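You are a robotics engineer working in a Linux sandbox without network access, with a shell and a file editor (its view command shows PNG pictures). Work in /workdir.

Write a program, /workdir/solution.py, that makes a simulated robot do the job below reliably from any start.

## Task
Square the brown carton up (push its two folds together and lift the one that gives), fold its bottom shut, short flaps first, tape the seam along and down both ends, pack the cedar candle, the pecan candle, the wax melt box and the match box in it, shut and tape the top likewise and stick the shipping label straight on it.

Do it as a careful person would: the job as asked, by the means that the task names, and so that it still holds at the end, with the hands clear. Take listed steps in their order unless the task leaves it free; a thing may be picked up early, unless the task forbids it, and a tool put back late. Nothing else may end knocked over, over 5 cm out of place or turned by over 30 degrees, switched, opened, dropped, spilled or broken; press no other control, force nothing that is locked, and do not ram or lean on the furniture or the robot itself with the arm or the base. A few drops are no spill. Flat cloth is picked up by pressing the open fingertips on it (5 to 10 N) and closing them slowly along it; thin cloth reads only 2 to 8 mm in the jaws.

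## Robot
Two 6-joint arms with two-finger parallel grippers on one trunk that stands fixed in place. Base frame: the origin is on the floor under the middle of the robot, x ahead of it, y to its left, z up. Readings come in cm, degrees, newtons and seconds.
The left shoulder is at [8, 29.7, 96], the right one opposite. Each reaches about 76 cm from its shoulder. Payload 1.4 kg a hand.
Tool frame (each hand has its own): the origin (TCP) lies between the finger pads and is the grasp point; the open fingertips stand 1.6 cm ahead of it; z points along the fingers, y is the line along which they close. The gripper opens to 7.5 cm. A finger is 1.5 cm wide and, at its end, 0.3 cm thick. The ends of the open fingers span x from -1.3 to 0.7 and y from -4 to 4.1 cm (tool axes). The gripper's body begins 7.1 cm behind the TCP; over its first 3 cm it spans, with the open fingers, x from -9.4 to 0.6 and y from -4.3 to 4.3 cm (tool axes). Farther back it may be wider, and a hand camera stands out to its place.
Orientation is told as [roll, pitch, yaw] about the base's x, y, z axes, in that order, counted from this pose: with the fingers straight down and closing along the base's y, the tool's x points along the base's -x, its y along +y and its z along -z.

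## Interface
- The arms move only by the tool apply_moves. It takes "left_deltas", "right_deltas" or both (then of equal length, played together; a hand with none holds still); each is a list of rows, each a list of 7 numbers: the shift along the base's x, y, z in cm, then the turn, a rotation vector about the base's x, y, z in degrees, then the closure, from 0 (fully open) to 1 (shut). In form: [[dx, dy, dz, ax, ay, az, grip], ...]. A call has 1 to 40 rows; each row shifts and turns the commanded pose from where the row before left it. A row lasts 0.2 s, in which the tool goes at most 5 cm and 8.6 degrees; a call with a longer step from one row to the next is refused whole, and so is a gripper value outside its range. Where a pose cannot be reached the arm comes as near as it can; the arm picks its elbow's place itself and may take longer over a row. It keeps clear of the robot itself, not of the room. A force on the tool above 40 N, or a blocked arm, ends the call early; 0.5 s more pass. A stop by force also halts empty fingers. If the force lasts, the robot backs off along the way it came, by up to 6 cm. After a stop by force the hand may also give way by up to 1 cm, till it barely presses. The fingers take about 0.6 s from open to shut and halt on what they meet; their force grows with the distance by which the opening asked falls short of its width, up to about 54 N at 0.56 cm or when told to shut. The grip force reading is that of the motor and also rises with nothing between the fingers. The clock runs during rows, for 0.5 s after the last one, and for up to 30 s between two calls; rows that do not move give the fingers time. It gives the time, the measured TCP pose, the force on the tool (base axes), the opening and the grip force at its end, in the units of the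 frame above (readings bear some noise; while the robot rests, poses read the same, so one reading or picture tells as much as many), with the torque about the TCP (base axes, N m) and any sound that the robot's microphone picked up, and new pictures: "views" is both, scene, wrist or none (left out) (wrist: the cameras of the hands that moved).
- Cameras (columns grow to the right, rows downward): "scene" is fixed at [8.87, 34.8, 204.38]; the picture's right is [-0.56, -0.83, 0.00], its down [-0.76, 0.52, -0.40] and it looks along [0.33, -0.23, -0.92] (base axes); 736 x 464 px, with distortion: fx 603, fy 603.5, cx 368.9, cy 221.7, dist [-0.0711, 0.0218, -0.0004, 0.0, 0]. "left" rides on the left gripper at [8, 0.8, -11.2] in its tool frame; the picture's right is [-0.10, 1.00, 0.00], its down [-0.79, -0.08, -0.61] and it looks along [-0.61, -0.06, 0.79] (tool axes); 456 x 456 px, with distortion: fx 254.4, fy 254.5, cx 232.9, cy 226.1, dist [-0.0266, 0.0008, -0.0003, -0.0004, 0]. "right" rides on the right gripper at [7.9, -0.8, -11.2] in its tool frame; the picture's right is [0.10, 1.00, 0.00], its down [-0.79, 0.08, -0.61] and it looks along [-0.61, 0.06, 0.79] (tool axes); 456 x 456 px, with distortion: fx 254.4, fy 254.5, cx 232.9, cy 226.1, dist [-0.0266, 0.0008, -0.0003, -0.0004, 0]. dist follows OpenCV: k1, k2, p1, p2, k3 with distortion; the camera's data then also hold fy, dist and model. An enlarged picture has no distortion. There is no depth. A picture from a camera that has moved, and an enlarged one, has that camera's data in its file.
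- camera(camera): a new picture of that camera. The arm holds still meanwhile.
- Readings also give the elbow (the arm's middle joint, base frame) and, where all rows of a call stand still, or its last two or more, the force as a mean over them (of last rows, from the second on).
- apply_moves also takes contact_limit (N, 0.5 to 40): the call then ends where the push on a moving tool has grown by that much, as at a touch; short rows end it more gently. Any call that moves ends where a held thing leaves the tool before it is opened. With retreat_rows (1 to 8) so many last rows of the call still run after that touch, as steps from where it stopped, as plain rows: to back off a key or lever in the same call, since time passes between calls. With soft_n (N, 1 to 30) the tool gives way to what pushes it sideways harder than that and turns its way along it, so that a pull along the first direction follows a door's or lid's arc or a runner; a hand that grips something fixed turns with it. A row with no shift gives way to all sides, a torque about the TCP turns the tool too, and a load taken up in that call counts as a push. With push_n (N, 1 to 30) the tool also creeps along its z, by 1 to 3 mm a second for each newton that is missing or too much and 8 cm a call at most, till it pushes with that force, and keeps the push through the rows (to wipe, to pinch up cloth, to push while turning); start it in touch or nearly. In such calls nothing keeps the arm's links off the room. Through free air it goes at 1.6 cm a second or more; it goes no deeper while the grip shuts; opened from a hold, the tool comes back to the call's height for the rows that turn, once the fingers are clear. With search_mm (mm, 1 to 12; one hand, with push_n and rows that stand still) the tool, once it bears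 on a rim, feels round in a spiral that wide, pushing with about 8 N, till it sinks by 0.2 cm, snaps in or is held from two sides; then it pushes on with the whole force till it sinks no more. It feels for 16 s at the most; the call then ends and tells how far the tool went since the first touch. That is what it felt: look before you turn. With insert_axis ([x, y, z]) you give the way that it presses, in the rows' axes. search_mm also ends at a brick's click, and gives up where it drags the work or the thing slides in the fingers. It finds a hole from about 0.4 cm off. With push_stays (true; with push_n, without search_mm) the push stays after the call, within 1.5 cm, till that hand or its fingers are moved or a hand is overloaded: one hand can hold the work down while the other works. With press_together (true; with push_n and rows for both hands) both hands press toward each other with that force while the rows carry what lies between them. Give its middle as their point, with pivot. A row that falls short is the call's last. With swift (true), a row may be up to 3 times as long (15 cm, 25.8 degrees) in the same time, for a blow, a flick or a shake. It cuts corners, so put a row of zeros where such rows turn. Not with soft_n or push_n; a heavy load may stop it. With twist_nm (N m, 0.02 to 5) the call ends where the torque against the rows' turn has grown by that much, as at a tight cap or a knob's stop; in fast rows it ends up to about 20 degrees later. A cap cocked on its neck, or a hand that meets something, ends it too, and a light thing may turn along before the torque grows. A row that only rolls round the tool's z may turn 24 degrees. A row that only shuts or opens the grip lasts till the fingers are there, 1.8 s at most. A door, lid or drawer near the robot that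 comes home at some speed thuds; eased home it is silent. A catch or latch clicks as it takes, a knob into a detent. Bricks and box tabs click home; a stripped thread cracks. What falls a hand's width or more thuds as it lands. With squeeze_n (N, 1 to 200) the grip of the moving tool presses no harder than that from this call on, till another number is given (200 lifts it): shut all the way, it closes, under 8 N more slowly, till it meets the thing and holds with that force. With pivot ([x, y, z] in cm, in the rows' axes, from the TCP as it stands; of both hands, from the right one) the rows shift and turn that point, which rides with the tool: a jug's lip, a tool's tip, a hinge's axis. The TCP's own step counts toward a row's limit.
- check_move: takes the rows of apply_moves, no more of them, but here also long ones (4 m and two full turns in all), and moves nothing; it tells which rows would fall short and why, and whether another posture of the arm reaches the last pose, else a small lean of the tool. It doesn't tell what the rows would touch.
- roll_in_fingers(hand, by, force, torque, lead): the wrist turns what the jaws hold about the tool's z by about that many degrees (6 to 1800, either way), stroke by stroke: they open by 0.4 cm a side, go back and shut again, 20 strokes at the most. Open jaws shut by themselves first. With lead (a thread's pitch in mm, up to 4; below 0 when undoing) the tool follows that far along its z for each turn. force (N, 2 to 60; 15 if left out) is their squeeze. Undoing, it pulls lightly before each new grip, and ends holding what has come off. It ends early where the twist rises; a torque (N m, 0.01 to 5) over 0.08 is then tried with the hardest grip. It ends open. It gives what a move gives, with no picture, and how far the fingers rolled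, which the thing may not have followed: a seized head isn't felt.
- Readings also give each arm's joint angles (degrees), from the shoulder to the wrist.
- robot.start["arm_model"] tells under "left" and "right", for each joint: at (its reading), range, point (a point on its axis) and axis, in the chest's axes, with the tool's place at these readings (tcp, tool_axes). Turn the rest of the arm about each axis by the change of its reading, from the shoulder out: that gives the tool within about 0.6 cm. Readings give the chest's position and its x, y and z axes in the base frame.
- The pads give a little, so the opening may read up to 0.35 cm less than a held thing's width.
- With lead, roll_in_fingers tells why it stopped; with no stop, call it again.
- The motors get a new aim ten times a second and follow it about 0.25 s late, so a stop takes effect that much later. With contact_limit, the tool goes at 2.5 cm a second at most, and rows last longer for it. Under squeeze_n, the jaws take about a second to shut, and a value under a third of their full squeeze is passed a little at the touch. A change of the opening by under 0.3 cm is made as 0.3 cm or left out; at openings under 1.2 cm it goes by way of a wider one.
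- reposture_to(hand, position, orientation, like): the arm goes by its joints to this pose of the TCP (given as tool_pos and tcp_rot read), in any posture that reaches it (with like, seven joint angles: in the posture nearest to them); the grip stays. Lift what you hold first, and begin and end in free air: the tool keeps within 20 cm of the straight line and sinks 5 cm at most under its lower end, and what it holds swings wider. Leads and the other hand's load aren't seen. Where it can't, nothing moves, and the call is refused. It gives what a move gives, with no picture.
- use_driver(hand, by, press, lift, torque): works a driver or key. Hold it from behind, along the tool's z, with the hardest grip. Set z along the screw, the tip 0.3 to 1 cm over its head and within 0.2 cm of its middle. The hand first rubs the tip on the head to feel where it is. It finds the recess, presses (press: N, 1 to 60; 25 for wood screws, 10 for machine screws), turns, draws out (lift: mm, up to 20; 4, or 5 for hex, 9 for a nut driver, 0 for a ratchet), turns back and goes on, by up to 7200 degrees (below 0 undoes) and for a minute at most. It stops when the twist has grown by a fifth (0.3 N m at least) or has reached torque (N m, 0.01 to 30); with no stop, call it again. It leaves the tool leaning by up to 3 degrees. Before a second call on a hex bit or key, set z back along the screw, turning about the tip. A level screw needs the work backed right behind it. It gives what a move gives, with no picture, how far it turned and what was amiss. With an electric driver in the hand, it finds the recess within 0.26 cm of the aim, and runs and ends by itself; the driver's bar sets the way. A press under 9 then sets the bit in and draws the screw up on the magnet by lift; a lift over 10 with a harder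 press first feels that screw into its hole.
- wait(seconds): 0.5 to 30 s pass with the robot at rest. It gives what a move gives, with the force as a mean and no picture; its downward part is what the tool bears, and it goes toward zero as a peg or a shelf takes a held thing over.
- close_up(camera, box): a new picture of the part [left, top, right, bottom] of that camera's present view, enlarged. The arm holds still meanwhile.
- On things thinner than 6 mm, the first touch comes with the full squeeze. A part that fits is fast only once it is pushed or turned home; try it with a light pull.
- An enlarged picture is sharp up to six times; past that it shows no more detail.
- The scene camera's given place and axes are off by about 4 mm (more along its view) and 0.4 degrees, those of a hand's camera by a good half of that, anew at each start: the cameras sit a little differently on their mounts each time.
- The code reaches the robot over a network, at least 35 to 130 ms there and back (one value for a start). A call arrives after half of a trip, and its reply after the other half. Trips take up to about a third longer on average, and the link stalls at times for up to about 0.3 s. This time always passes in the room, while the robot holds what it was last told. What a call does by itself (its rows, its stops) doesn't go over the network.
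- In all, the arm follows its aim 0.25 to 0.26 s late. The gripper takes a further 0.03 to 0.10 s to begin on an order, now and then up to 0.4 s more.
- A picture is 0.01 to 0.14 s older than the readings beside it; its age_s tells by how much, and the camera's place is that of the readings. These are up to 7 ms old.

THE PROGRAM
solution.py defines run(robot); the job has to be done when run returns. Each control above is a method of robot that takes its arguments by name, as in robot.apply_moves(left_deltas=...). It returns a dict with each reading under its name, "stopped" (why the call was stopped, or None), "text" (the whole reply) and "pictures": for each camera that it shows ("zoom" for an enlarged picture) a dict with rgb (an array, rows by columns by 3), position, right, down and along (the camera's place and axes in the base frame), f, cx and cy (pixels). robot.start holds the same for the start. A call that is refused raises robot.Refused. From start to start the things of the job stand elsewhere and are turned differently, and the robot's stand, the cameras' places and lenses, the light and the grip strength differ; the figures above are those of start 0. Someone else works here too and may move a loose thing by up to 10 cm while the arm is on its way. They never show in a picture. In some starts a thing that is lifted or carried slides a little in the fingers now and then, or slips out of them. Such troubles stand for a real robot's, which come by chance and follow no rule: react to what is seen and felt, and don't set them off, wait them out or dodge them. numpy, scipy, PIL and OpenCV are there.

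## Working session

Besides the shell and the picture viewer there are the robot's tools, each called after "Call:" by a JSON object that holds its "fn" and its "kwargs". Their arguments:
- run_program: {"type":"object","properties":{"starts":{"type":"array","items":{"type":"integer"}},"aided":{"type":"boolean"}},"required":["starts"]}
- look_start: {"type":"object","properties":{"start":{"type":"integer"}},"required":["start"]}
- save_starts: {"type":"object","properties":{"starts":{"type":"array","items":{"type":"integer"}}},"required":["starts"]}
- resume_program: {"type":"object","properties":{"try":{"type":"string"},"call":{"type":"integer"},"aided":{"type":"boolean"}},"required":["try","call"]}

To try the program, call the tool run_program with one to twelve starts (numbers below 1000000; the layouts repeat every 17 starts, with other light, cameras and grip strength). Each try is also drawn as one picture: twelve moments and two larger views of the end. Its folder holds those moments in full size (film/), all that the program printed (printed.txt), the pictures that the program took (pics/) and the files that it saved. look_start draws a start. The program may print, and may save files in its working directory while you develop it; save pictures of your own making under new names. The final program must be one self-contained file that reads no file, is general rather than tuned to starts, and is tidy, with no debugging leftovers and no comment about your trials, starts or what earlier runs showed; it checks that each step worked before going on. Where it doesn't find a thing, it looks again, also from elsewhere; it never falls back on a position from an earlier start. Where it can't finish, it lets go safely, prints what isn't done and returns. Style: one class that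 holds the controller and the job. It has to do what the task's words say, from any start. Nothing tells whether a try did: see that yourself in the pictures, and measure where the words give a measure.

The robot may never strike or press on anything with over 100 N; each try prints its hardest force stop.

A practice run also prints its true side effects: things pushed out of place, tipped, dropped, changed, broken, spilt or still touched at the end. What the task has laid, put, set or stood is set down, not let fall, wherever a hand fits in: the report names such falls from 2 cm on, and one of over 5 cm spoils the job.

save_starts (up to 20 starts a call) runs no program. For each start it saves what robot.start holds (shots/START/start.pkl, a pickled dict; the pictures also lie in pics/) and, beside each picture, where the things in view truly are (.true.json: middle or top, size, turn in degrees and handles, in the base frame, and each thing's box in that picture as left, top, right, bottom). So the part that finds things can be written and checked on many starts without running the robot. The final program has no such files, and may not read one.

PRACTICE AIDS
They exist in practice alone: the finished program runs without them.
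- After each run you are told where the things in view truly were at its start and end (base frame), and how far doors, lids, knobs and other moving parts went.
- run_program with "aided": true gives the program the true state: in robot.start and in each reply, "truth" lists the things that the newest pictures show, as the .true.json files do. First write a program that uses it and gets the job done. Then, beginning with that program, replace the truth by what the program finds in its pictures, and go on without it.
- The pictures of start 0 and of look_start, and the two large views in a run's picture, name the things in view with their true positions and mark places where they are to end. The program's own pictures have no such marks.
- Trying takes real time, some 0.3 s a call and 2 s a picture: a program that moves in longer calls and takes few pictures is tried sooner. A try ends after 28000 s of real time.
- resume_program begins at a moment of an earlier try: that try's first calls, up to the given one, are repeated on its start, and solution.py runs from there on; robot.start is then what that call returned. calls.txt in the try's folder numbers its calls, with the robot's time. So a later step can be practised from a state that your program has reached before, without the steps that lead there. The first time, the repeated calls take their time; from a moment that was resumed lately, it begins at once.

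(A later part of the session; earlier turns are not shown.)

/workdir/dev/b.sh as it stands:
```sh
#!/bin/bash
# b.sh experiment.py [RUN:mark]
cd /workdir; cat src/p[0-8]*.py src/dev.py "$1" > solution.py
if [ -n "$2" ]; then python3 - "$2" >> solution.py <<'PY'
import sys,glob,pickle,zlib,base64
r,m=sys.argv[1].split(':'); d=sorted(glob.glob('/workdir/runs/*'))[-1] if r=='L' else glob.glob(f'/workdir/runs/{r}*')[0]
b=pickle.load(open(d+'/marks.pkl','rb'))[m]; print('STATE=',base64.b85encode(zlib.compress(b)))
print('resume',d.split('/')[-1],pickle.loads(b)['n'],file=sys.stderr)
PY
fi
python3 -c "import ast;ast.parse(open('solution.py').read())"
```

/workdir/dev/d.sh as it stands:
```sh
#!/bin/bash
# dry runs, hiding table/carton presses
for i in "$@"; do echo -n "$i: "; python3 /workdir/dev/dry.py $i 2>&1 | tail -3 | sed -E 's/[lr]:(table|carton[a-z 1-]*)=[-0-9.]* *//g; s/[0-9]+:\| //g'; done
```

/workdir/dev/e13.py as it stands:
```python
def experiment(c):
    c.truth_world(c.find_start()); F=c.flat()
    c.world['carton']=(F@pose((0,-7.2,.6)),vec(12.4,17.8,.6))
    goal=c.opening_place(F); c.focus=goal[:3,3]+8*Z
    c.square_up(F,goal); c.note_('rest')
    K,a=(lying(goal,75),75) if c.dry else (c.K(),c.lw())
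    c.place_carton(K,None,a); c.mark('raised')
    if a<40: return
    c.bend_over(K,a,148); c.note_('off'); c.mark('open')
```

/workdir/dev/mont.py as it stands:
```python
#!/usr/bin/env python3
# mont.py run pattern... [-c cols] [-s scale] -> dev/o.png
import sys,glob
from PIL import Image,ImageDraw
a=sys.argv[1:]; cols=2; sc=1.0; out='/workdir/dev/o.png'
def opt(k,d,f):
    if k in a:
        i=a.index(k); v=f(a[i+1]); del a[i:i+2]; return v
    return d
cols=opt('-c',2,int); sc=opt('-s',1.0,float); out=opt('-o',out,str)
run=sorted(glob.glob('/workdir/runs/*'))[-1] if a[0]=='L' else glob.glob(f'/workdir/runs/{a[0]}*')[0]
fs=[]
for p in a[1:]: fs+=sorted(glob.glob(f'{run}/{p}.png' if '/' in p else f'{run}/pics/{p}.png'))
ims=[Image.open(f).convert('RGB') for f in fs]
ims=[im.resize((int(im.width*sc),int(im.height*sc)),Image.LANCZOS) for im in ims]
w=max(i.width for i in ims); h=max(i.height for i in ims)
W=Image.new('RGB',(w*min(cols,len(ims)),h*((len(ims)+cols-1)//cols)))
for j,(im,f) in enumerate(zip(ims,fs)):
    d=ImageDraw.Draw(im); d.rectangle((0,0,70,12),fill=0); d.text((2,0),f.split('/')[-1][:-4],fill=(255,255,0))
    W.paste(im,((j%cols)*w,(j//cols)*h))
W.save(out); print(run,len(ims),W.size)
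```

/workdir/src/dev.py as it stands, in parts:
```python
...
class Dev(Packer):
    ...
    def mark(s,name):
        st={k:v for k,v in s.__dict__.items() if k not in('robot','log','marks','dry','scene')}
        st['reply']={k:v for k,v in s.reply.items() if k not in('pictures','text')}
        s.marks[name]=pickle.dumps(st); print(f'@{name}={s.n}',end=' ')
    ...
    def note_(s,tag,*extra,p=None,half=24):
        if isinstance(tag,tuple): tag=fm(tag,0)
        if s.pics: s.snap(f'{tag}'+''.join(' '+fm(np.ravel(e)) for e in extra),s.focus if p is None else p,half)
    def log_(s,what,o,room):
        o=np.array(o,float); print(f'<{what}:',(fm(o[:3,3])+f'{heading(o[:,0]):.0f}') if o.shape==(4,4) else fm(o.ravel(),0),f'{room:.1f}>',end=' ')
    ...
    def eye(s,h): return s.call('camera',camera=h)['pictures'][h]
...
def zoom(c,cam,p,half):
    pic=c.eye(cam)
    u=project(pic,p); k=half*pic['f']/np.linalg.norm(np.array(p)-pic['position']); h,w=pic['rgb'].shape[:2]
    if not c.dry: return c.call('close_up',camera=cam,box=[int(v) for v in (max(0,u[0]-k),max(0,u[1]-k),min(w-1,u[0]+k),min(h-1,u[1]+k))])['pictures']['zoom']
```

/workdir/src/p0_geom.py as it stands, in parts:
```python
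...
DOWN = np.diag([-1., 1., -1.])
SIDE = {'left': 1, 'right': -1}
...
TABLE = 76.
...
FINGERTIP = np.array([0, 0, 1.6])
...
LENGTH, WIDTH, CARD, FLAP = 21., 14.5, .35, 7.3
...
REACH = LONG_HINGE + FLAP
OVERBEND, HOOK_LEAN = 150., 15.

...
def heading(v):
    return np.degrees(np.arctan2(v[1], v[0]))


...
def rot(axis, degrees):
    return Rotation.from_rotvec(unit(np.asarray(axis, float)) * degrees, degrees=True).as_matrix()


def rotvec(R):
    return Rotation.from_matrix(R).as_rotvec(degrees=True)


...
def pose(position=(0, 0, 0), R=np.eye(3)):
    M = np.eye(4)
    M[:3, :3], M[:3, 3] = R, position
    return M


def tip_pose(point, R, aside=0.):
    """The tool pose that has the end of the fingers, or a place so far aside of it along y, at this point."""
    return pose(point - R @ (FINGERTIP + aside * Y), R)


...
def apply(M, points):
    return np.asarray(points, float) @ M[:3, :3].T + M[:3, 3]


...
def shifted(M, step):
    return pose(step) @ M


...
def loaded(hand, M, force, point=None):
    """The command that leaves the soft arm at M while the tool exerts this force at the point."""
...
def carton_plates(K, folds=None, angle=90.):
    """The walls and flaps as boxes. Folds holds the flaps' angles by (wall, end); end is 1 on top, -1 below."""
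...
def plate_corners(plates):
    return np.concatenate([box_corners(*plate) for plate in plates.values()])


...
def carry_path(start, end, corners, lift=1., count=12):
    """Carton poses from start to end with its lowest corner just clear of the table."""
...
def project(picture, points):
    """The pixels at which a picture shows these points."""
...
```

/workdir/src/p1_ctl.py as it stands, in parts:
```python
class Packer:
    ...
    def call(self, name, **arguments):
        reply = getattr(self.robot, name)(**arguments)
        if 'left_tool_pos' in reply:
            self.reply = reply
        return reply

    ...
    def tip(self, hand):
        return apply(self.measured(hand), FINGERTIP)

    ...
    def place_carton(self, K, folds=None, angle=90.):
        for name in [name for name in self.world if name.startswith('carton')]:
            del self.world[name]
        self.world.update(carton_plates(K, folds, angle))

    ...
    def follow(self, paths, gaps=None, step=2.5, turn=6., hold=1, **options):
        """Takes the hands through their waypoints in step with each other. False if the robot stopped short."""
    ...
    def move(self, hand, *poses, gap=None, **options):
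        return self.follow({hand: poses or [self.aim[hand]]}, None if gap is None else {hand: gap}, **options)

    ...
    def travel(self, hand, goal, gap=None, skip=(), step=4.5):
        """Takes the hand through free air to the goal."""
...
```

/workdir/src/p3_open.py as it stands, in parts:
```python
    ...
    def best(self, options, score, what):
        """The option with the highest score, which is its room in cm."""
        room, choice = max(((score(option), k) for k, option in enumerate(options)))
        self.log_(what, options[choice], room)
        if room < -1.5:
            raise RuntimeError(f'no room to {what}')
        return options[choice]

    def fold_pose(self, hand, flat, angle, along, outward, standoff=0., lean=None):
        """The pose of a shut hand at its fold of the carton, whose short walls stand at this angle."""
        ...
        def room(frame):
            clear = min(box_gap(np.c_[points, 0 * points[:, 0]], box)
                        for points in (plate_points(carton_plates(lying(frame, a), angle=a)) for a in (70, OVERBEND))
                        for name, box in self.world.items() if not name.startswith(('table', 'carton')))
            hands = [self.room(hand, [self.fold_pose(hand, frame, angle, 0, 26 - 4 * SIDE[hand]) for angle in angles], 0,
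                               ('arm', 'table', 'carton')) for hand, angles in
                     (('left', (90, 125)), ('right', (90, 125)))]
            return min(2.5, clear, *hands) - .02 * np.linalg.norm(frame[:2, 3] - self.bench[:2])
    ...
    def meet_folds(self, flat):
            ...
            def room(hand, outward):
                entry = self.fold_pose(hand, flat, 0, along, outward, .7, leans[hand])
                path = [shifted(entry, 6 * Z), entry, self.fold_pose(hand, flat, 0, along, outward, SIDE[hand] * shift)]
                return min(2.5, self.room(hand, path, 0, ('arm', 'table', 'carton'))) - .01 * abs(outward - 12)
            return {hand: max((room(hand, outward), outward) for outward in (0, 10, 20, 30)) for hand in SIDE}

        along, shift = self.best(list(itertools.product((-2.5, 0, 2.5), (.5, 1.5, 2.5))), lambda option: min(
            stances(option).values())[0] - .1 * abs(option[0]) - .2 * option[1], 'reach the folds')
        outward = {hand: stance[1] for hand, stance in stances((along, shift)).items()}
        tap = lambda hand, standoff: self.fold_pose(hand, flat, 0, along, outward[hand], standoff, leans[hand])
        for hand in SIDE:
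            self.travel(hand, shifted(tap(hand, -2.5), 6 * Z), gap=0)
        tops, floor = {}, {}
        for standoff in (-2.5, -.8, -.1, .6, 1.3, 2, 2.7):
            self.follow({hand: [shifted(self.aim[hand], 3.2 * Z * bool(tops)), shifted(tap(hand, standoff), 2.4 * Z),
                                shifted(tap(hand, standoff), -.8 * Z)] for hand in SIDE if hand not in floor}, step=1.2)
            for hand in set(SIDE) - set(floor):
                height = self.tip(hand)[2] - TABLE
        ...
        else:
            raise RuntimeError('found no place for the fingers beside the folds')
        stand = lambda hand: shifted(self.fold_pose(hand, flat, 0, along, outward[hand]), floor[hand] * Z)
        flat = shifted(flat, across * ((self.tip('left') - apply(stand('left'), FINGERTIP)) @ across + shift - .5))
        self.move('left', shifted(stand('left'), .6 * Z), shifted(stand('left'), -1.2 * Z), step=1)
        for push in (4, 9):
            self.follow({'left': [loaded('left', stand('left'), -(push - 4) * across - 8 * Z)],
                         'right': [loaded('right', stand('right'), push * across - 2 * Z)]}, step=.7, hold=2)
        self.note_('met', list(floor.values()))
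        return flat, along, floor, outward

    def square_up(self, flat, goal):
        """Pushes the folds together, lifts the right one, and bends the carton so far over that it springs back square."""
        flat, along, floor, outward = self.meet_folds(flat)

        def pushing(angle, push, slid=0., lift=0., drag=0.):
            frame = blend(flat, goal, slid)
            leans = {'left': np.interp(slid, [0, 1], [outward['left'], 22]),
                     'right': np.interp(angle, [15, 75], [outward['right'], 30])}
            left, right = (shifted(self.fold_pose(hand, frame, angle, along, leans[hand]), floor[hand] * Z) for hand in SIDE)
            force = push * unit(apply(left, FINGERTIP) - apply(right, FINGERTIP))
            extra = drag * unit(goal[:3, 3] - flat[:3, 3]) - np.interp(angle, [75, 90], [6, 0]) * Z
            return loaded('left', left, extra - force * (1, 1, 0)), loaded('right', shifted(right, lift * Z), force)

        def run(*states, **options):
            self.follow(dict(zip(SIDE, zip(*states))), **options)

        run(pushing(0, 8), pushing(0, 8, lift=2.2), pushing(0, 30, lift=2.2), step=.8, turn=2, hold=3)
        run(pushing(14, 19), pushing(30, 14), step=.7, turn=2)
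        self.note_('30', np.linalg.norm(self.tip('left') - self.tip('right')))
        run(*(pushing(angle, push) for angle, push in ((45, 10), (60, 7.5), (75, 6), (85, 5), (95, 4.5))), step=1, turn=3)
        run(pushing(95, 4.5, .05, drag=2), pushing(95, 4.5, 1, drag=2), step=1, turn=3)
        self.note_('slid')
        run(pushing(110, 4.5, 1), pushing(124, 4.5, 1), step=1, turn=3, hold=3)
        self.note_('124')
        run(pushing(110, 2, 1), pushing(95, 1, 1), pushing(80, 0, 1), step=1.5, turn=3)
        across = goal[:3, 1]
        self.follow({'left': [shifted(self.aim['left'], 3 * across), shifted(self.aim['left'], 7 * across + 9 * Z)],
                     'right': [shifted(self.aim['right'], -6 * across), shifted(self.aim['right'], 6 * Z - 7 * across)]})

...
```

Call:
{"fn": "run_program", "kwargs": {"starts": [5], "aided": true}}

```text
start 5: the program ran to its end; ended at 15 s after 14 calls; force stops 0; side effects: order carton back is still touched; picture: runs/030_start5/film.png
truly, at the start (base frame, cm): brown carton middle [46.2, 3.0, 76.2], turned -92.0 degrees; cedar candle middle [62.0, 29.4, 78.3], turned -91.0 degrees; brown carton inside top [41.7, 3.2, 83.6], turned -92.0 degrees; pecan candle middle [54.0, 20.6, 78.3], turned -91.0 degrees; wax melt box middle [62.0, 20.4, 77.8], turned -91.0 degrees; match box middle [54.0, 29.7, 77.5], turned -91.0 degrees; shipping label middle [49.3, -35.9, 83.5], turned -118.0 degrees; brown carton back bottom flap middle [36.8, -11.1, 77.1], turned to 0.0 degrees (shut 90.0, open 0.0); brown carton back wall middle [45.6, -11.5, 77.1], turned to 178.0 degrees (shut 90.0, open 0.0); brown carton front bottom flap middle [37.5, 3.4, 76.2], turned to 0.0 degrees (shut 90.0,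 open 0.0); brown carton left bottom flap middle [38.0, 6.6, 76.8], turned to 0.0 degrees (shut 90.0, open 0.0); brown carton left wall middle [46.3, 6.3, 76.8], turned to 2.0 degrees (shut 90.0, open 0.0); brown carton back top flap middle [54.3, -11.8, 77.1], turned to 0.0 degrees (shut 90.0, open 0.0); brown carton front top flap middle [55.0, 2.6, 76.2], turned to 0.0 degrees (shut 90.0, open 0.0); brown carton left top flap middle [54.7, 5.9, 76.8], turned to 0.0 degrees (shut 90.0, open 0.0); teal t-shirt middle [49.1, 63.9, 79.1], its own corners (two of the hem, then the upper outer ends) [[45.9, 62.8, 76.9], [48.5, 62.2, 76.1], [54.9, 55.3, 76.1], [46.4, 73.9, 76.2]], the middle of its top edge [53.4, 65.6, 76.2], 21% lying open
truly, at the end (base frame, cm): brown carton middle [46.5, 3.9, 76.4], turned -94.0 degrees; cedar candle middle [62.0, 29.4, 78.3], turned -91.0 degrees; brown carton inside top [42.0, 4.0, 83.8], turned -94.0 degrees; pecan candle middle [54.0, 20.6, 78.3], turned -91.0 degrees; wax melt box middle [62.0, 20.4, 77.8], turned -91.0 degrees; match box middle [54.0, 29.7, 77.5], turned -91.0 degrees; shipping label middle [49.3, -35.9, 83.5], turned -118.0 degrees; brown carton back wall middle [45.6, -10.6, 77.0], turned to 178.0 degrees (shut 90.0, open 0.0); brown carton left wall middle [46.7, 7.1, 77.1], turned to 2.0 degrees (shut 90.0, open 0.0); brown carton back bottom flap middle [36.9, -10.0, 77.0], turned to 0.0 degrees (shut 90.0, open 0.0); brown carton left bottom flap middle [38.4, 7.7, 77.1], turned to 0.0 degrees (shut 90.0, open 0.0); brown carton front bottom flap middle [37.8, 4.4, 76.4], turned to -0.0 degrees (shut 90.0, open 0.0); brown carton back top flap middle [54.4, -11.1, 77.0], turned to 0.0 degrees (shut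 90.0, open 0.0); brown carton left top flap middle [55.1, 6.6, 77.1], turned to 0.0 degrees (shut 90.0, open 0.0); order tray middle [57.9, 25.0, 76.6], turned -91.0 degrees; brown carton front top flap middle [55.2, 3.4, 76.4], turned to 0.0 degrees (shut 90.0, open 0.0)
truly, parts that move: brown carton back bottom flap turns from 90 (shut) to 0 (open) degrees: 0 at the start, 0 to 0 on the way, 0 at the end; brown carton back wall turns from 90 (shut) to 0 (open) degrees: 178 at the start, 178 to 178 on the way, 178 at the end; brown carton front bottom flap turns from 90 (shut) to 0 (open) degrees: 0 at the start, 0 to 0 on the way, -0 at the end; brown carton left bottom flap turns from 90 (shut) to 0 (open) degrees: 0 at the start, 0 to 0 on the way, 0 at the end; brown carton left wall turns from 90 (shut) to 0 (open) degrees: 2 at the start, 2 to 2 on the way, 2 at the end; brown carton back top flap turns from 90 (shut) to 0 (open) degrees: 0 at the start, 0 to 0 on the way, 0 at the end; brown carton front top flap turns from 90 (shut) to 0 (open) degrees: 0 at the start, 0 to 0 on the way, 0 at the end; brown carton left top flap turns from 90 (shut) to 0 (open) degrees: 0 at the start, 0 to 0 on the way, 0 at the end
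#4 down |l [44.5 14.9 76.1] F[-1 1 6] |r [42.9 -22.1 76.7] F[-2 1 6] [-14.4 -10.1 0.3]w=2 K[45.9 -4.3 76.8] x88/0.03 z[1.00 0.04 0.00]
#6 0 |l [44.5 14.9 76.1] F[-1 1 6] |r [42.9 -21.8 76.5] F[1 1 3] [-1.2 -9.8 -2.2]w=2 K[45.9 -4.3 76.8] x88/0.03 z[1.00 0.04 0.02]
#8 2 |l [44.5 14.9 76.1] F[-1 2 6] |r [42.8 -21.4 76.6] F[0 -1 2] [-0.6 -9.7 -2.0]w=2 K[45.9 -4.2 76.8] x87/0.04 z[1.00 0.05 0.02]
#10 4 |l [44.5 14.9 76.1] F[-1 2 6] |r [43.0 -19.9 76.6] F[0 1 0] [3.2 -9.9 -2.1]w=2 K[46.0 -3.7 76.8] x87/0.03 z[1.00 0.05 0.02]
#12 6 |l [44.5 14.9 76.1] F[-1 1 6] |r [42.8 -18.8 76.7] F[-2 0 0] [5.5 -9.6 -1.7]w=2 K[46.0 -3.6 76.8] x87/0.03 z[1.00 0.06 0.02]
#14 9 |l [44.5 14.9 76.1] F[-2 3 5] |r [43.0 -17.2 76.8] F[1 0 0] [8.7 -10.0 -1.5]w=2 K[46.1 -3.4 76.8] x87/0.01 z[1.00 0.06 0.00]
```

```bash
cd /workdir && python3 dev/mont.py L '*zoom' -c 3 -s 0.6
```

```text
/workdir/runs/030_start5 6 (819, 546)
```

View /workdir/dev/o.png

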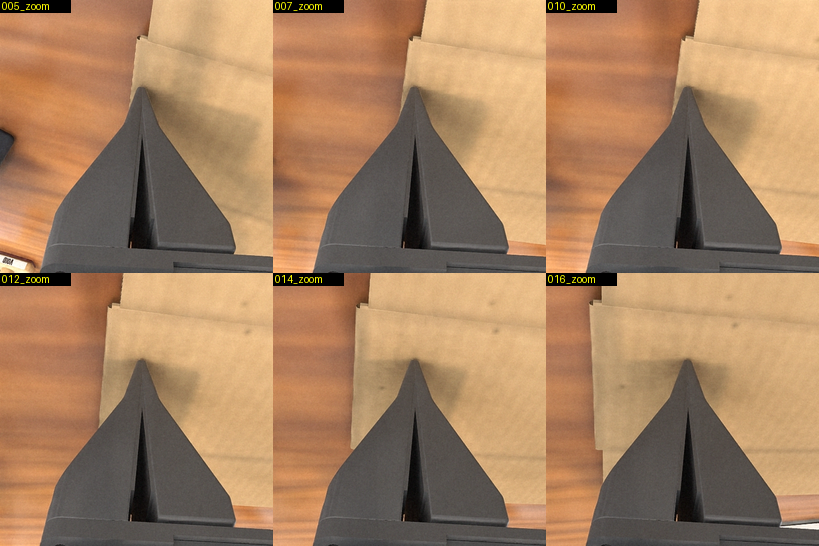

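```bash
cd /workdir && cat >> src/p0_geom.py <<'E'


def seen_at(picture, image, points):
    """The values of an image of the picture's size at a grid of points in space; zero outside of it."""
    pixels = project(picture, points).astype(np.float32)
    return cv2.remap(image, pixels[..., 0], pixels[..., 1], cv2.INTER_LINEAR)


def grid(frame, xs, ys, z=0.):
    return apply(frame, np.stack(np.broadcast_arrays(xs[:, None], ys[None, :], z), -1))


def tint(picture, blur=1.):
    """For each pixel: the logs of red and of blue over green, and the log of green."""
    logs = np.log(cv2.GaussianBlur(picture['rgb'].astype(np.float32), (0, 0), blur) + 6)
    return np.dstack([logs[..., 0] - logs[..., 1], logs[..., 2] - logs[..., 1], logs[..., 1]])


def card_likeness(picture, inside):
    """From 1 where a pixel has the colour that the points on the carton have, to -1; 0 on the robot's black parts."""
    tints = tint(picture)
    samples = seen_at(picture, tints, inside).reshape(-1, 3)
    samples = samples[(samples[:, 0] > .05) & (samples[:, 1] < -.15)]
    if not len(samples):
        return np.zeros(tints.shape[:2], np.float32)
    card = np.median(samples[samples[:, 0] <= np.quantile(samples[:, 0], .7)], axis=0)
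    apart = np.hypot((tints[..., 0] - card[0]) / .115, (tints[..., 1] - card[1]) / .22)
    black = (tints[..., 2] < card[2] - .45) & (np.hypot(tints[..., 0], tints[..., 1]) < .22)
    return np.where(black, 0, np.clip(2.5 * (1 - apart), -1, 1)).astype(np.float32)
E
cat > src/p2_see.py <<'E'

    # ---- looking

    def picture(self, camera):
        return self.call('camera', camera=camera)['pictures'][camera]

    def lag(self, hand):
        """How far the fingertips have come to rest short of their aim."""
        return apply(self.aim[hand], FINGERTIP) - self.tip(hand)

    def fold_offset(self, hand, flat, along):
        """How much farther to the left this hand's camera sees its fold than the frame of the flat carton has it."""
        picture, side = self.picture(hand), SIDE[hand]
        edge = LENGTH / 2 + .25 if hand == 'left' else -LENGTH / 2 - WIDTH
        xs, ys = along + np.arange(-2, 7, .1), np.arange(-4.5, 4.5, .05)
        likeness = card_likeness(picture, grid(flat, xs, edge - side * np.arange(2, 6, .2), 1))
        profile = seen_at(picture, likeness, grid(flat, xs, edge + side * ys, .8)).mean(0)
        steps = np.convolve(profile, np.r_[-np.ones(20), np.ones(20)] / 40, 'same')[25:-25]
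        self.log_('edge', [100 * steps.max()], side * ys[25 + steps.argmax()])
        if steps.max() < .25:
            raise RuntimeError(f'the {hand} camera does not see its fold')
        return side * ys[25 + steps.argmax()]
E
python3 - <<'E'
s=open('src/p3_open.py').read()
a=s.index("        tap = lambda hand"); b=s.index("        self.note_('met'")
s=s[:a]+'''        entry = lambda hand: self.fold_pose(hand, flat, 0, along, outward[hand], .6, leans[hand])
        for hand in SIDE:
            self.travel(hand, shifted(entry(hand), 7 * Z), gap=0)
        self.follow({hand: [shifted(entry(hand), 3 * Z)] for hand in SIDE}, step=1.5)
        seen = {hand: 0 if self.dry else self.fold_offset(hand, flat, along) for hand in SIDE}
        places = {hand: shifted(entry(hand), seen[hand] * across + self.lag(hand) * (1, 1, 0)) for hand in SIDE}
        self.follow({hand: [shifted(M, 3 * Z), shifted(M, -1.2 * Z)] for hand, M in places.items()}, step=1.2, hold=2)
        floor = {hand: self.tip(hand)[2] - TABLE for hand in SIDE}
        offsets = {hand: seen[hand] - seen['left'] for hand in SIDE}
        stand = lambda hand: shifted(self.fold_pose(hand, flat, 0, along, outward[hand]), errors[hand])
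        errors = {hand: offsets[hand] * across + floor[hand] * Z for hand in SIDE}
        flat = shifted(flat, across * (seen['left'] + shift))
        if shift > .5:
            self.move('left', shifted(self.aim['left'], 2 * Z), shifted(stand('left'), .8 * Z), step=1)
        for push in (4, 9):
            self.follow({'left': [loaded('left', stand('left'), -(push - 4) * across - 8 * Z)],
                         'right': [loaded('right', stand('right'), push * across - 3 * Z)]}, step=.7, hold=2)
'''+s[b:]
s=s.replace("return flat, along, floor, outward","return flat, along, errors, outward").replace("flat, along, floor, outward = self","flat, along, errors, outward = self").replace("leans[hand]), floor[hand] * Z) for hand in SIDE)","leans[hand]), errors[hand]) for hand in SIDE)")
s=s.replace("        offsets = {hand: seen[hand] - seen['left'] for hand in SIDE}\n","").replace("offsets[hand] * across","(seen[hand] - seen['left']) * across")
open('src/p3_open.py','w').write(s)
E
dev/b.sh dev/e13.py; dev/d.sh 5
```

```text
5: 24:(25 calls)
```

Call:
{"fn": "run_program", "kwargs": {"starts": [5], "aided": true}}

```text
start 5: the program ran to its end; ended at 52 s after 27 calls; force stops 0; side effects: none; picture: runs/031_start5/film.png
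truly, at the start (base frame, cm): brown carton middle [46.2, 3.0, 76.2], turned -92.0 degrees; cedar candle middle [62.0, 29.4, 78.3], turned -91.0 degrees; brown carton inside top [41.7, 3.2, 83.6], turned -92.0 degrees; pecan candle middle [54.0, 20.6, 78.3], turned -91.0 degrees; wax melt box middle [62.0, 20.4, 77.8], turned -91.0 degrees; match box middle [54.0, 29.7, 77.5], turned -91.0 degrees; shipping label middle [49.3, -35.9, 83.5], turned -118.0 degrees; brown carton back bottom flap middle [36.8, -11.1, 77.1], turned to 0.0 degrees (shut 90.0, open 0.0); brown carton back wall middle [45.6, -11.5, 77.1], turned to 178.0 degrees (shut 90.0, open 0.0); brown carton front bottom flap middle [37.5, 3.4, 76.2], turned to 0.0 degrees (shut 90.0, open 0.0); brown carton left bottom flap middle [38.0, 6.6, 76.8], turned to 0.0 degrees (shut 90.0, open 0.0); brown carton left wall middle [46.3, 6.3, 76.8], turned to 2.0 degrees (shut 90.0, open 0.0); brown carton back top flap middle [54.3, -11.8, 77.1], turned to 0.0 degrees (shut 90.0, open 0.0); brown carton front top flap middle [55.0, 2.6, 76.2], turned to 0.0 degrees (shut 90.0, open 0.0); brown carton left top flap middle [54.7, 5.9, 76.8], turned to 0.0 degrees (shut 90.0, open 0.0); teal t-shirt middle [49.1, 63.9, 79.1], its own corners (two of the hem, then the upper outer ends) [[45.9, 62.8, 76.9], [48.5, 62.2, 76.1], [54.9, 55.3, 76.1], [46.4, 73.9, 76.2]], the middle of its top edge [53.4, 65.6, 76.2], 21% lying open
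truly, at the end (base frame, cm): brown carton middle [48.5, -10.0, 76.2], turned -89.0 degrees; cedar candle middle [62.0, 29.4, 78.3], turned -91.0 degrees; pecan candle middle [54.0, 20.6, 78.3], turned -91.0 degrees; wax melt box middle [62.0, 20.4, 77.8], turned -91.0 degrees; match box middle [54.0, 29.7, 77.5], turned -91.0 degrees; shipping label middle [49.3, -35.9, 83.5], turned -118.0 degrees; brown carton back wall middle [48.5, -10.4, 91.0], turned to 91.8 degrees (shut 90.0, open 0.0); brown carton back bottom flap middle [39.7, -10.5, 91.0], turned to -0.0 degrees (shut 90.0, open 0.0); brown carton left bottom flap middle [40.0, 0.3, 83.6], turned to 1.4 degrees (shut 90.0, open 0.0); brown carton left wall middle [48.3, 0.5, 83.6], turned to 88.2 degrees (shut 90.0, open 0.0); brown carton back top flap middle [57.2, -10.4, 91.0], turned to -0.0 degrees (shut 90.0, open 0.0); brown carton right wall middle [48.6, -20.9, 83.6], turned to 88.2 degrees (shut 90.0, open 0.0); brown carton right bottom flap middle [40.2, -21.0, 83.6], turned to -0.0 degrees (shut 90.0, open 0.0); brown carton left top flap middle [56.7, 0.5, 83.6], turned to -0.0 degrees (shut 90.0, open 0.0); brown carton right top flap middle [56.9, -20.8, 83.6], turned to -0.0 degrees (shut 90.0, open 0.0); brown carton front bottom flap middle [39.7, -10.1, 76.2], turned to 0.2 degrees (shut 90.0, open 0.0)
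truly, parts that move: brown carton back bottom flap turns from 90 (shut) to 0 (open) degrees: 0 at the start, 0 to 0 on the way, -0 at the end; brown carton back wall turns from 90 (shut) to 0 (open) degrees: 178 at the start, 45 to 178 on the way, 91.8 at the end; brown carton front bottom flap turns from 90 (shut) to 0 (open) degrees: 0 at the start, 0 to 0.2 on the way, 0.2 at the end; brown carton left bottom flap turns from 90 (shut) to 0 (open) degrees: 0 at the start, 0 to 2.9 on the way, 1.4 at the end; brown carton left wall turns from 90 (shut) to 0 (open) degrees: 2 at the start, 2 to 135 on the way, 88.2 at the end; brown carton back top flap turns from 90 (shut) to 0 (open) degrees: 0 at the start, 0 to 0 on the way, -0 at the end; brown carton front top flap turns from 90 (shut) to 0 (open) degrees: 0 at the start, 0 to 0 on the way, 0 at the end; brown carton left top flap turns from 90 (shut) to 0 (open) degrees: 0 at the start, 0 to 0 on the way, -0 at the end
<open the carton: [48.0 -9.5 76.0]-1 2.4> <reach the folds: [-2 0] 2.1> <edge: [76] -0.2> <edge: [54] -0.6> #10 met [0.1 -0.1] |l [44.0 14.4 76.1] F[0 3 8] |r [42.8 -21.1 75.8] F[0 -7 3] w=2 K[46.1 -3.4 76.7] x87/-0.01 z[1.00 0.05 0.00]
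#13 30 [34.0] |l [43.9 14.1 76.2] F[1 10 4] |r [43.3 -19.3 82.4] F[0 -12 3] w=30 K[46.3 -2.3 80.0] x88/-0.00 z[1.00 0.04 0.00]
#16 slid |l [45.4 0.3 77.7] F[-2 5 0] |r [45.3 -19.0 89.1] F[2 -1 3] lb=3 w=108 K[47.9 -9.1 84.3] x89/0.08 z[1.00 0.02 0.00]
#18 124 |l [45.5 1.5 76.8] F[0 4 0] |r [45.3 -13.5 87.0] F[-2 -6 1] lb=3 w=131 K[47.9 -6.0 83.1] x88/0.08 z[1.00 0.04 0.00]
#21 rest |l [43.6 9.9 82.2] F[0 1 -2] |r [45.2 -30.3 94.5] F[0 0 -2] w=76 K[47.8 -11.3 83.4] x88/0.00 z[1.00 0.03 0.00]
@raised=21 #25 bent |l [43.6 10.2 82.2] F[1 1 0] |r [47.5 -6.3 86.7] F[-4 -6 13] g2.0 w=135 K[48.4 -4.9 81.5] x90/-0.00 z[1.00 0.01 0.00]
#27 off |l [43.6 10.2 82.2] F[1 -1 -2] |r [47.5 -15.4 94.1] F[-1 0 -2] g2.0 w=88 K[48.5 -10.2 83.6] x91/-0.00 z[1.00 0.01 0.00]
@open=27
```

```bash
cd /workdir && sed -i 's/OVERBEND, HOOK_LEAN = 150., 15./OVERBEND = 135./' src/p0_geom.py && cat > src/p4_turn.py <<'E'

    # ---- turning the carton

    def pinch_pose(self, hand, K, grip, lean, swing, standoff=0.):
        """The pose of a shut hand whose fingertips meet a short wall at the grip (y, z in the carton's frame)."""
        side = SIDE[hand]
        R = rot(Z, heading(K[:3, 0]) - 90) @ rot(Y, -swing) @ rot(X, -side * lean) @ DOWN
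        return tip_pose(apply(K, (side * (LENGTH / 2 + CARD + .2 + standoff), *grip)), R)

    def carry(self, K, goal, grip, folds=None, lift=1.):
        """Takes the carton between two fingertips, on which it turns till the grip is uppermost, and sets it down."""
        way = carry_path(K, goal, plate_corners(carton_plates(np.eye(4), folds)), lift)
        turn = rotvec(goal[:3, :3] @ K[:3, :3].T) @ K[:3, 0]
        self.place_carton(K, folds)

        def poses(hand, style):
            lean, first, last = style
            return [self.pinch_pose(hand, at, grip, lean, swing) for at, swing in zip(way, np.linspace(first, last, len(way)))]

        def score(hand, style):
            path = poses(hand, style)
            ends = [self.pinch_pose(hand, at, grip, style[0], swing, 3) for at, swing in ((K, style[1]), (goal, style[2]))]
            helps = (style[1] - style[2]) * np.sign(turn) * (abs(turn) > 30)
            return (min(2.5, self.room(hand, [ends[0], *path[::2], path[-1], ends[1]], 0, ('arm', 'carton')))
                    + .005 * helps - .02 * abs(style[0] - 40))

        styles = list(itertools.product((32, 40, 50), (0, 15, 30, 45, 60), (0, 15, 30, 45)))
        style = {hand: self.best(styles, lambda s: score(hand, s), 'hold the carton') for hand in SIDE}
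        off = lambda at, end, standoff: {hand: [self.pinch_pose(hand, at, grip, style[hand][0], style[hand][end], standoff)]
                                         for hand in SIDE}
        for hand, (M,) in off(K, 1, 3).items():
            self.travel(hand, M, gap=0)
        self.follow(off(K, 1, .8), step=1)
        lags = {hand: self.lag(hand) - K[:3, 0] * (self.lag(hand) @ K[:3, 0]) for hand in SIDE}
        paths = {hand: [loaded(hand, shifted(M, lags[hand]), -SIDE[hand] * PINCH * at[:3, 0])
                        for at, M in zip(way, poses(hand, style[hand]))] for hand in SIDE}
        self.follow({hand: [shifted(M, lags[hand]), paths[hand][0]] for hand, (M,) in off(K, 1, 0).items()}, step=.8, hold=2)
        self.note_('held')
        for part in (slice(1, 5), slice(5, 10), slice(10, 11)):
            self.follow({hand: path[part] for hand, path in paths.items()}, step=1, turn=3, hold=2)
            self.note_(part.stop)
        self.follow({hand: [shifted(path[-1], -.4 * Z)] for hand, path in paths.items()}, step=.5, hold=2)
        self.note_('down')
        self.follow(off(goal, 2, 3.5), step=.8)
        self.place_carton(goal, folds)
        self.note_('off')
E
sed -i 's/^OVERBEND = 135./OVERBEND = 135.\nPINCH = 5./' src/p0_geom.py
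cat > dev/e15.py <<'E'
def tumbled(K,deg,x,y,corners):
    R=rot(Z,90-heading(K[:3,0]))@rot(K[:3,0],deg)@K[:3,:3]
    R=np.round(R); G=pose((x,y,0),R); return shifted(G,(TABLE-apply(G,corners)[:,2].min())*Z)
def experiment(c):
    K=c.K(); cs=plate_corners(carton_plates(np.eye(4))); c.focus=(48,-5,88)
    G=tumbled(K,90,48,-5,cs); c.carry(K,G,(0,-3.3)); c.mark('B')
    K=G if c.dry else c.K(); G=tumbled(K,90,50,-5,cs); c.carry(K,G,(-4.5,0)); c.mark('side')
    K=G if c.dry else c.K(); G=tumbled(K,90,48,-5,cs); c.carry(K,G,(0,3.3))
E
dev/b.sh dev/e15.py 031:open; python3 dev/dry.py 5 -v | cut -c1-150 | grep -v '^#'
```

```text
<hold the carton: [40 60 0] 2.8> <hold the carton: [40 60 0] 2.8> #33 held |l [44.2 -1.5 85.1] F[1 -1 -2] |r [44.1 -19.3 84.0] F[-1 0 -2] w=88 K[48.5 
@B=43 <hold the carton: [40 60 0] 2.8> <hold the carton: [40 60 0] 2.8> #48 held |l [42.6 4.0 89.6] F[1 -1 -2] |r [42.5 -14.2 89.0] F[-1 0 -2] w=88 K[
@side=58 <hold the carton: [40 60 0] 2.8> <hold the carton: [40 60 0] 2.8> #63 held |l [45.8 3.9 84.7] F[1 -1 -2] |r [45.6 -14.0 84.2] F[-1 0 -2] w=88
31:l:carton left=-0.5 r:carton right=-0.4 l:carton left -1=-0.5 r:carton right -1=-0.3 | 34:l:carton back=-0.4 l:carton back -1=0.0 l:carton left=-0.5resume 031_start5 27
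```

Call:
{"fn": "resume_program", "kwargs": {"try": "031_start5", "call": 27, "aided": true}}

```text
start 5: the program ran to its end; ended at 122 s after 46 calls; force stops 0; side effects: none; picture: runs/032_start5/film.png
truly, at the start (base frame, cm): brown carton middle [46.2, 3.0, 76.2], turned -92.0 degrees; cedar candle middle [62.0, 29.4, 78.3], turned -91.0 degrees; brown carton inside top [41.7, 3.2, 83.6], turned -92.0 degrees; pecan candle middle [54.0, 20.6, 78.3], turned -91.0 degrees; wax melt box middle [62.0, 20.4, 77.8], turned -91.0 degrees; match box middle [54.0, 29.7, 77.5], turned -91.0 degrees; shipping label middle [49.3, -35.9, 83.5], turned -118.0 degrees; brown carton back bottom flap middle [36.8, -11.1, 77.1], turned to 0.0 degrees (shut 90.0, open 0.0); brown carton back wall middle [45.6, -11.5, 77.1], turned to 178.0 degrees (shut 90.0, open 0.0); brown carton front bottom flap middle [37.5, 3.4, 76.2], turned to 0.0 degrees (shut 90.0, open 0.0); brown carton left bottom flap middle [38.0, 6.6, 76.8], turned to 0.0 degrees (shut 90.0, open 0.0); brown carton left wall middle [46.3, 6.3, 76.8], turned to 2.0 degrees (shut 90.0, open 0.0); brown carton back top flap middle [54.3, -11.8, 77.1], turned to 0.0 degrees (shut 90.0, open 0.0); brown carton front top flap middle [55.0, 2.6, 76.2], turned to 0.0 degrees (shut 90.0, open 0.0); brown carton left top flap middle [54.7, 5.9, 76.8], turned to 0.0 degrees (shut 90.0, open 0.0); teal t-shirt middle [49.1, 63.9, 79.1], its own corners (two of the hem, then the upper outer ends) [[45.9, 62.8, 76.9], [48.5, 62.2, 76.1], [54.9, 55.3, 76.1], [46.4, 73.9, 76.2]], the middle of its top edge [53.4, 65.6, 76.2], 21% lying open
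truly, at the end (base frame, cm): brown carton middle [40.5, 8.5, 85.5], turned -93.0 degrees; cedar candle middle [62.0, 29.4, 78.3], turned -91.0 degrees; brown carton inside top [44.7, 1.9, 81.8], turned -93.0 degrees; pecan candle middle [54.3, 20.7, 78.3], turned -90.0 degrees; match box middle [54.0, 29.7, 77.5], turned -91.0 degrees; shipping label middle [49.3, -35.9, 83.5], turned -118.0 degrees; brown carton front bottom flap middle [49.3, 8.0, 85.5], turned to 1.2 degrees (shut 90.0, open 0.0); brown carton right bottom flap middle [48.3, -4.6, 94.7], turned to -0.1 degrees (shut 90.0, open 0.0); brown carton back bottom flap middle [48.5, -6.7, 85.4], turned to 1.3 degrees (shut 90.0, open 0.0); brown carton right wall middle [39.9, -4.2, 94.7], turned to 59.6 degrees (shut 90.0, open 0.0); brown carton left bottom flap middle [48.8, 6.0, 76.2], turned to 0.9 degrees (shut 90.0, open 0.0); brown carton front top flap middle [31.8, 8.9, 85.5], turned to 1.1 degrees (shut 90.0, open 0.0); brown carton back wall middle [39.8, -6.3, 85.3], turned to 120.4 degrees (shut 90.0, open 0.0); brown carton left wall middle [40.4, 6.4, 76.2], turned to 59.6 degrees (shut 90.0, open 0.0); brown carton right top flap middle [31.5, -3.8, 94.7], turned to -0.0 degrees (shut 90.0, open 0.0); label feeder middle [51.6, -37.1, 79.7], turned -118.0 degrees
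truly, parts that move: brown carton back bottom flap turns from 90 (shut) to 0 (open) degrees: 0 at the start, 0 to 4.5 on the way, 1.3 at the end; brown carton back wall turns from 90 (shut) to 0 (open) degrees: 178 at the start, 45 to 178 on the way, 120.4 at the end; brown carton front bottom flap turns from 90 (shut) to 0 (open) degrees: 0 at the start, 0 to 3.7 on the way, 1.2 at the end; brown carton left bottom flap turns from 90 (shut) to 0 (open) degrees: 0 at the start, 0 to 2.9 on the way, 0.9 at the end; brown carton left wall turns from 90 (shut) to 0 (open) degrees: 2 at the start, 2 to 135 on the way, 59.6 at the end; brown carton back top flap turns from 90 (shut) to 0 (open) degrees: 0 at the start, 0 to 0.8 on the way, 0.8 at the end; brown carton front top flap turns from 90 (shut) to 0 (open) degrees: 0 at the start, 0 to 1.1 on the way, 1.1 at the end; brown carton left top flap turns from 90 (shut) to 0 (open) degrees: 0 at the start, 0 to 0 on the way, -0 at the end
<hold the carton: [40 60 0] 2.8> <hold the carton: [40 60 0] 2.8> #33 held |l [44.8 0.2 84.0] F[-2 5 1] |r [45.1 -20.9 83.8] F[2 -5 1] w=88 K[48.5 -10.2 83.6] x90/-0.00 z[1.00 0.00 0.00]
#35 5 |l [45.2 2.4 90.6] F[0 4 -2] |r [45.1 -18.8 91.7] F[-2 -3 -1] w=89 K[47.9 -8.3 89.0] x88/-0.05 z[0.88 0.05 -0.47]
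#37 10 |l [46.9 4.7 94.0] F[-3 4 -1] |r [46.8 -16.7 94.3] F[-3 -5 -1] w=92 K[47.4 -5.9 90.5] x86/0.00 z[0.36 0.02 -0.93]
#39 11 |l [47.7 5.0 93.5] F[-3 4 0] |r [47.5 -16.3 93.9] F[-3 -4 -1] w=95 K[47.8 -5.6 89.9] x86/-0.00 z[0.29 0.02 -0.96]
#41 down |l [48.1 5.5 91.5] F[-4 4 -1] |r [47.7 -15.8 91.6] F[-3 -4 -1] w=96 K[47.2 -5.0 88.4] x84/-0.00 z[0.00 0.00 -1.00]
#43 off |l [47.9 9.2 91.2] F[1 -1 0] |r [48.0 -19.3 92.0] F[0 0 0] w=95 K[47.2 -5.0 88.4] x85/-0.00 z[0.00 0.00 -1.00]
@B=43 <hold the carton: [40 60 0] 2.8> <hold the carton: [40 60 0] 2.8> #48 held |l [43.4 6.1 88.6] F[0 4 -1] |r [41.3 -15.1 88.5] F[1 -4 -2] w=88 K[47.1 -5.0 88.4] x84/0.00 z[0.00 0.00 -1.00]
#50 5 |l [44.4 4.7 95.3] F[-4 1 -1] |r [43.0 -14.3 95.1] F[0 0 0] w=80 K[41.7 -3.4 83.5] x78/0.00 z[-0.98 0.21 0.00]
#52 10 |l [47.9 4.0 93.5] F[-4 0 -1] |r [47.5 -13.8 93.3] F[-2 0 -1] w=80 K[41.7 -3.4 83.5] x78/0.00 z[-0.98 0.21 0.00]
#54 11 |l [48.7 3.8 91.7] F[-3 0 0] |r [48.4 -13.8 91.4] F[-3 1 1] w=80 K[41.7 -3.4 83.5] x78/0.00 z[-0.98 0.21 0.00]
#56 down |l [50.1 3.5 90.9] F[-3 1 2] |r [49.8 -13.1 90.7] F[-4 1 4] bb=4 fb=4 w=76 K[42.4 -3.1 83.8] x78/-0.00 z[-0.98 0.21 0.08]
#58 off |l [50.1 9.2 88.5] F[2 0 1] |r [50.0 -19.1 88.5] F[-7 1 -1] w=53 K[42.2 -0.5 82.2] x78/-0.01 z[-0.98 0.21 0.00]
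@side=58 <hold the carton: [40 60 0] 2.8> <hold the carton: [40 45 0] 2.7> #63 held |l [39.9 10.0 83.6] F[0 1 -1] |r [37.0 -9.2 84.9] F[0 -1 -1] w=58 K[40.2 1.2 85.2] x86/-0.85 z[-1.00 0.06 0.00]
#65 5 |l [41.6 7.7 92.8] F[-2 0 0] |r [39.9 -10.9 94.0] F[-2 0 0] w=64 K[40.2 1.8 85.8] x88/-0.90 z[-1.00 0.04 0.00]
#67 10 |l [45.5 5.2 95.3] F[-2 1 0] |r [45.4 -13.2 95.9] F[-3 0 -1] w=64 K[40.2 1.8 85.8] x88/-0.90 z[-1.00 0.04 0.00]
#69 11 |l [46.4 4.8 94.2] F[-3 1 0] |r [46.7 -13.5 94.6] F[-4 0 -1] w=63 K[40.2 1.7 85.8] x88/-0.90 z[-1.00 0.04 0.00]
#71 down |l [47.3 4.2 92.4] F[-4 1 -2] |r [47.7 -13.9 92.6] F[-4 1 0] w=60 K[40.1 1.1 85.4] x87/-0.86 z[-1.00 0.05 0.00]
#73 off |l [47.7 9.2 91.6] F[-2 0 -1] |r [48.0 -19.2 92.0] F[0 1 -1] w=60 K[40.1 1.1 85.4] x87/-0.86 z[-1.00 0.05 0.00]
```

```bash
cd /workdir && ls runs/032_start5/pics | grep png | tr '\n' ' '; python3 dev/mont.py L '*zoom' -c 4 -s 0.42 >/dev/null; python3 - <<'E'
import glob
fs=sorted(glob.glob('/workdir/runs/032_start5/pics/*zoom.png'))
import subprocess
subprocess.run(['python3','/workdir/dev/mont.py','L']+[f.split('/')[-1][:-4] for f in fs[-18:][:9]]+['-c','3','-s','0.5'])
E
```

```text
036_zoom.png 042_scene.png 043_zoom.png 045_zoom.png 048_zoom.png 050_zoom.png 052_zoom.png 055_zoom.png 061_zoom.png 064_zoom.png 066_zoom.png 068_zoom.png 071_zoom.png 073_zoom.png 080_zoom.png 082_zoom.png 085_zoom.png 087_zoom.png 089_zoom.png 091_zoom.png /workdir/runs/032_start5 9 (1104, 690)
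```

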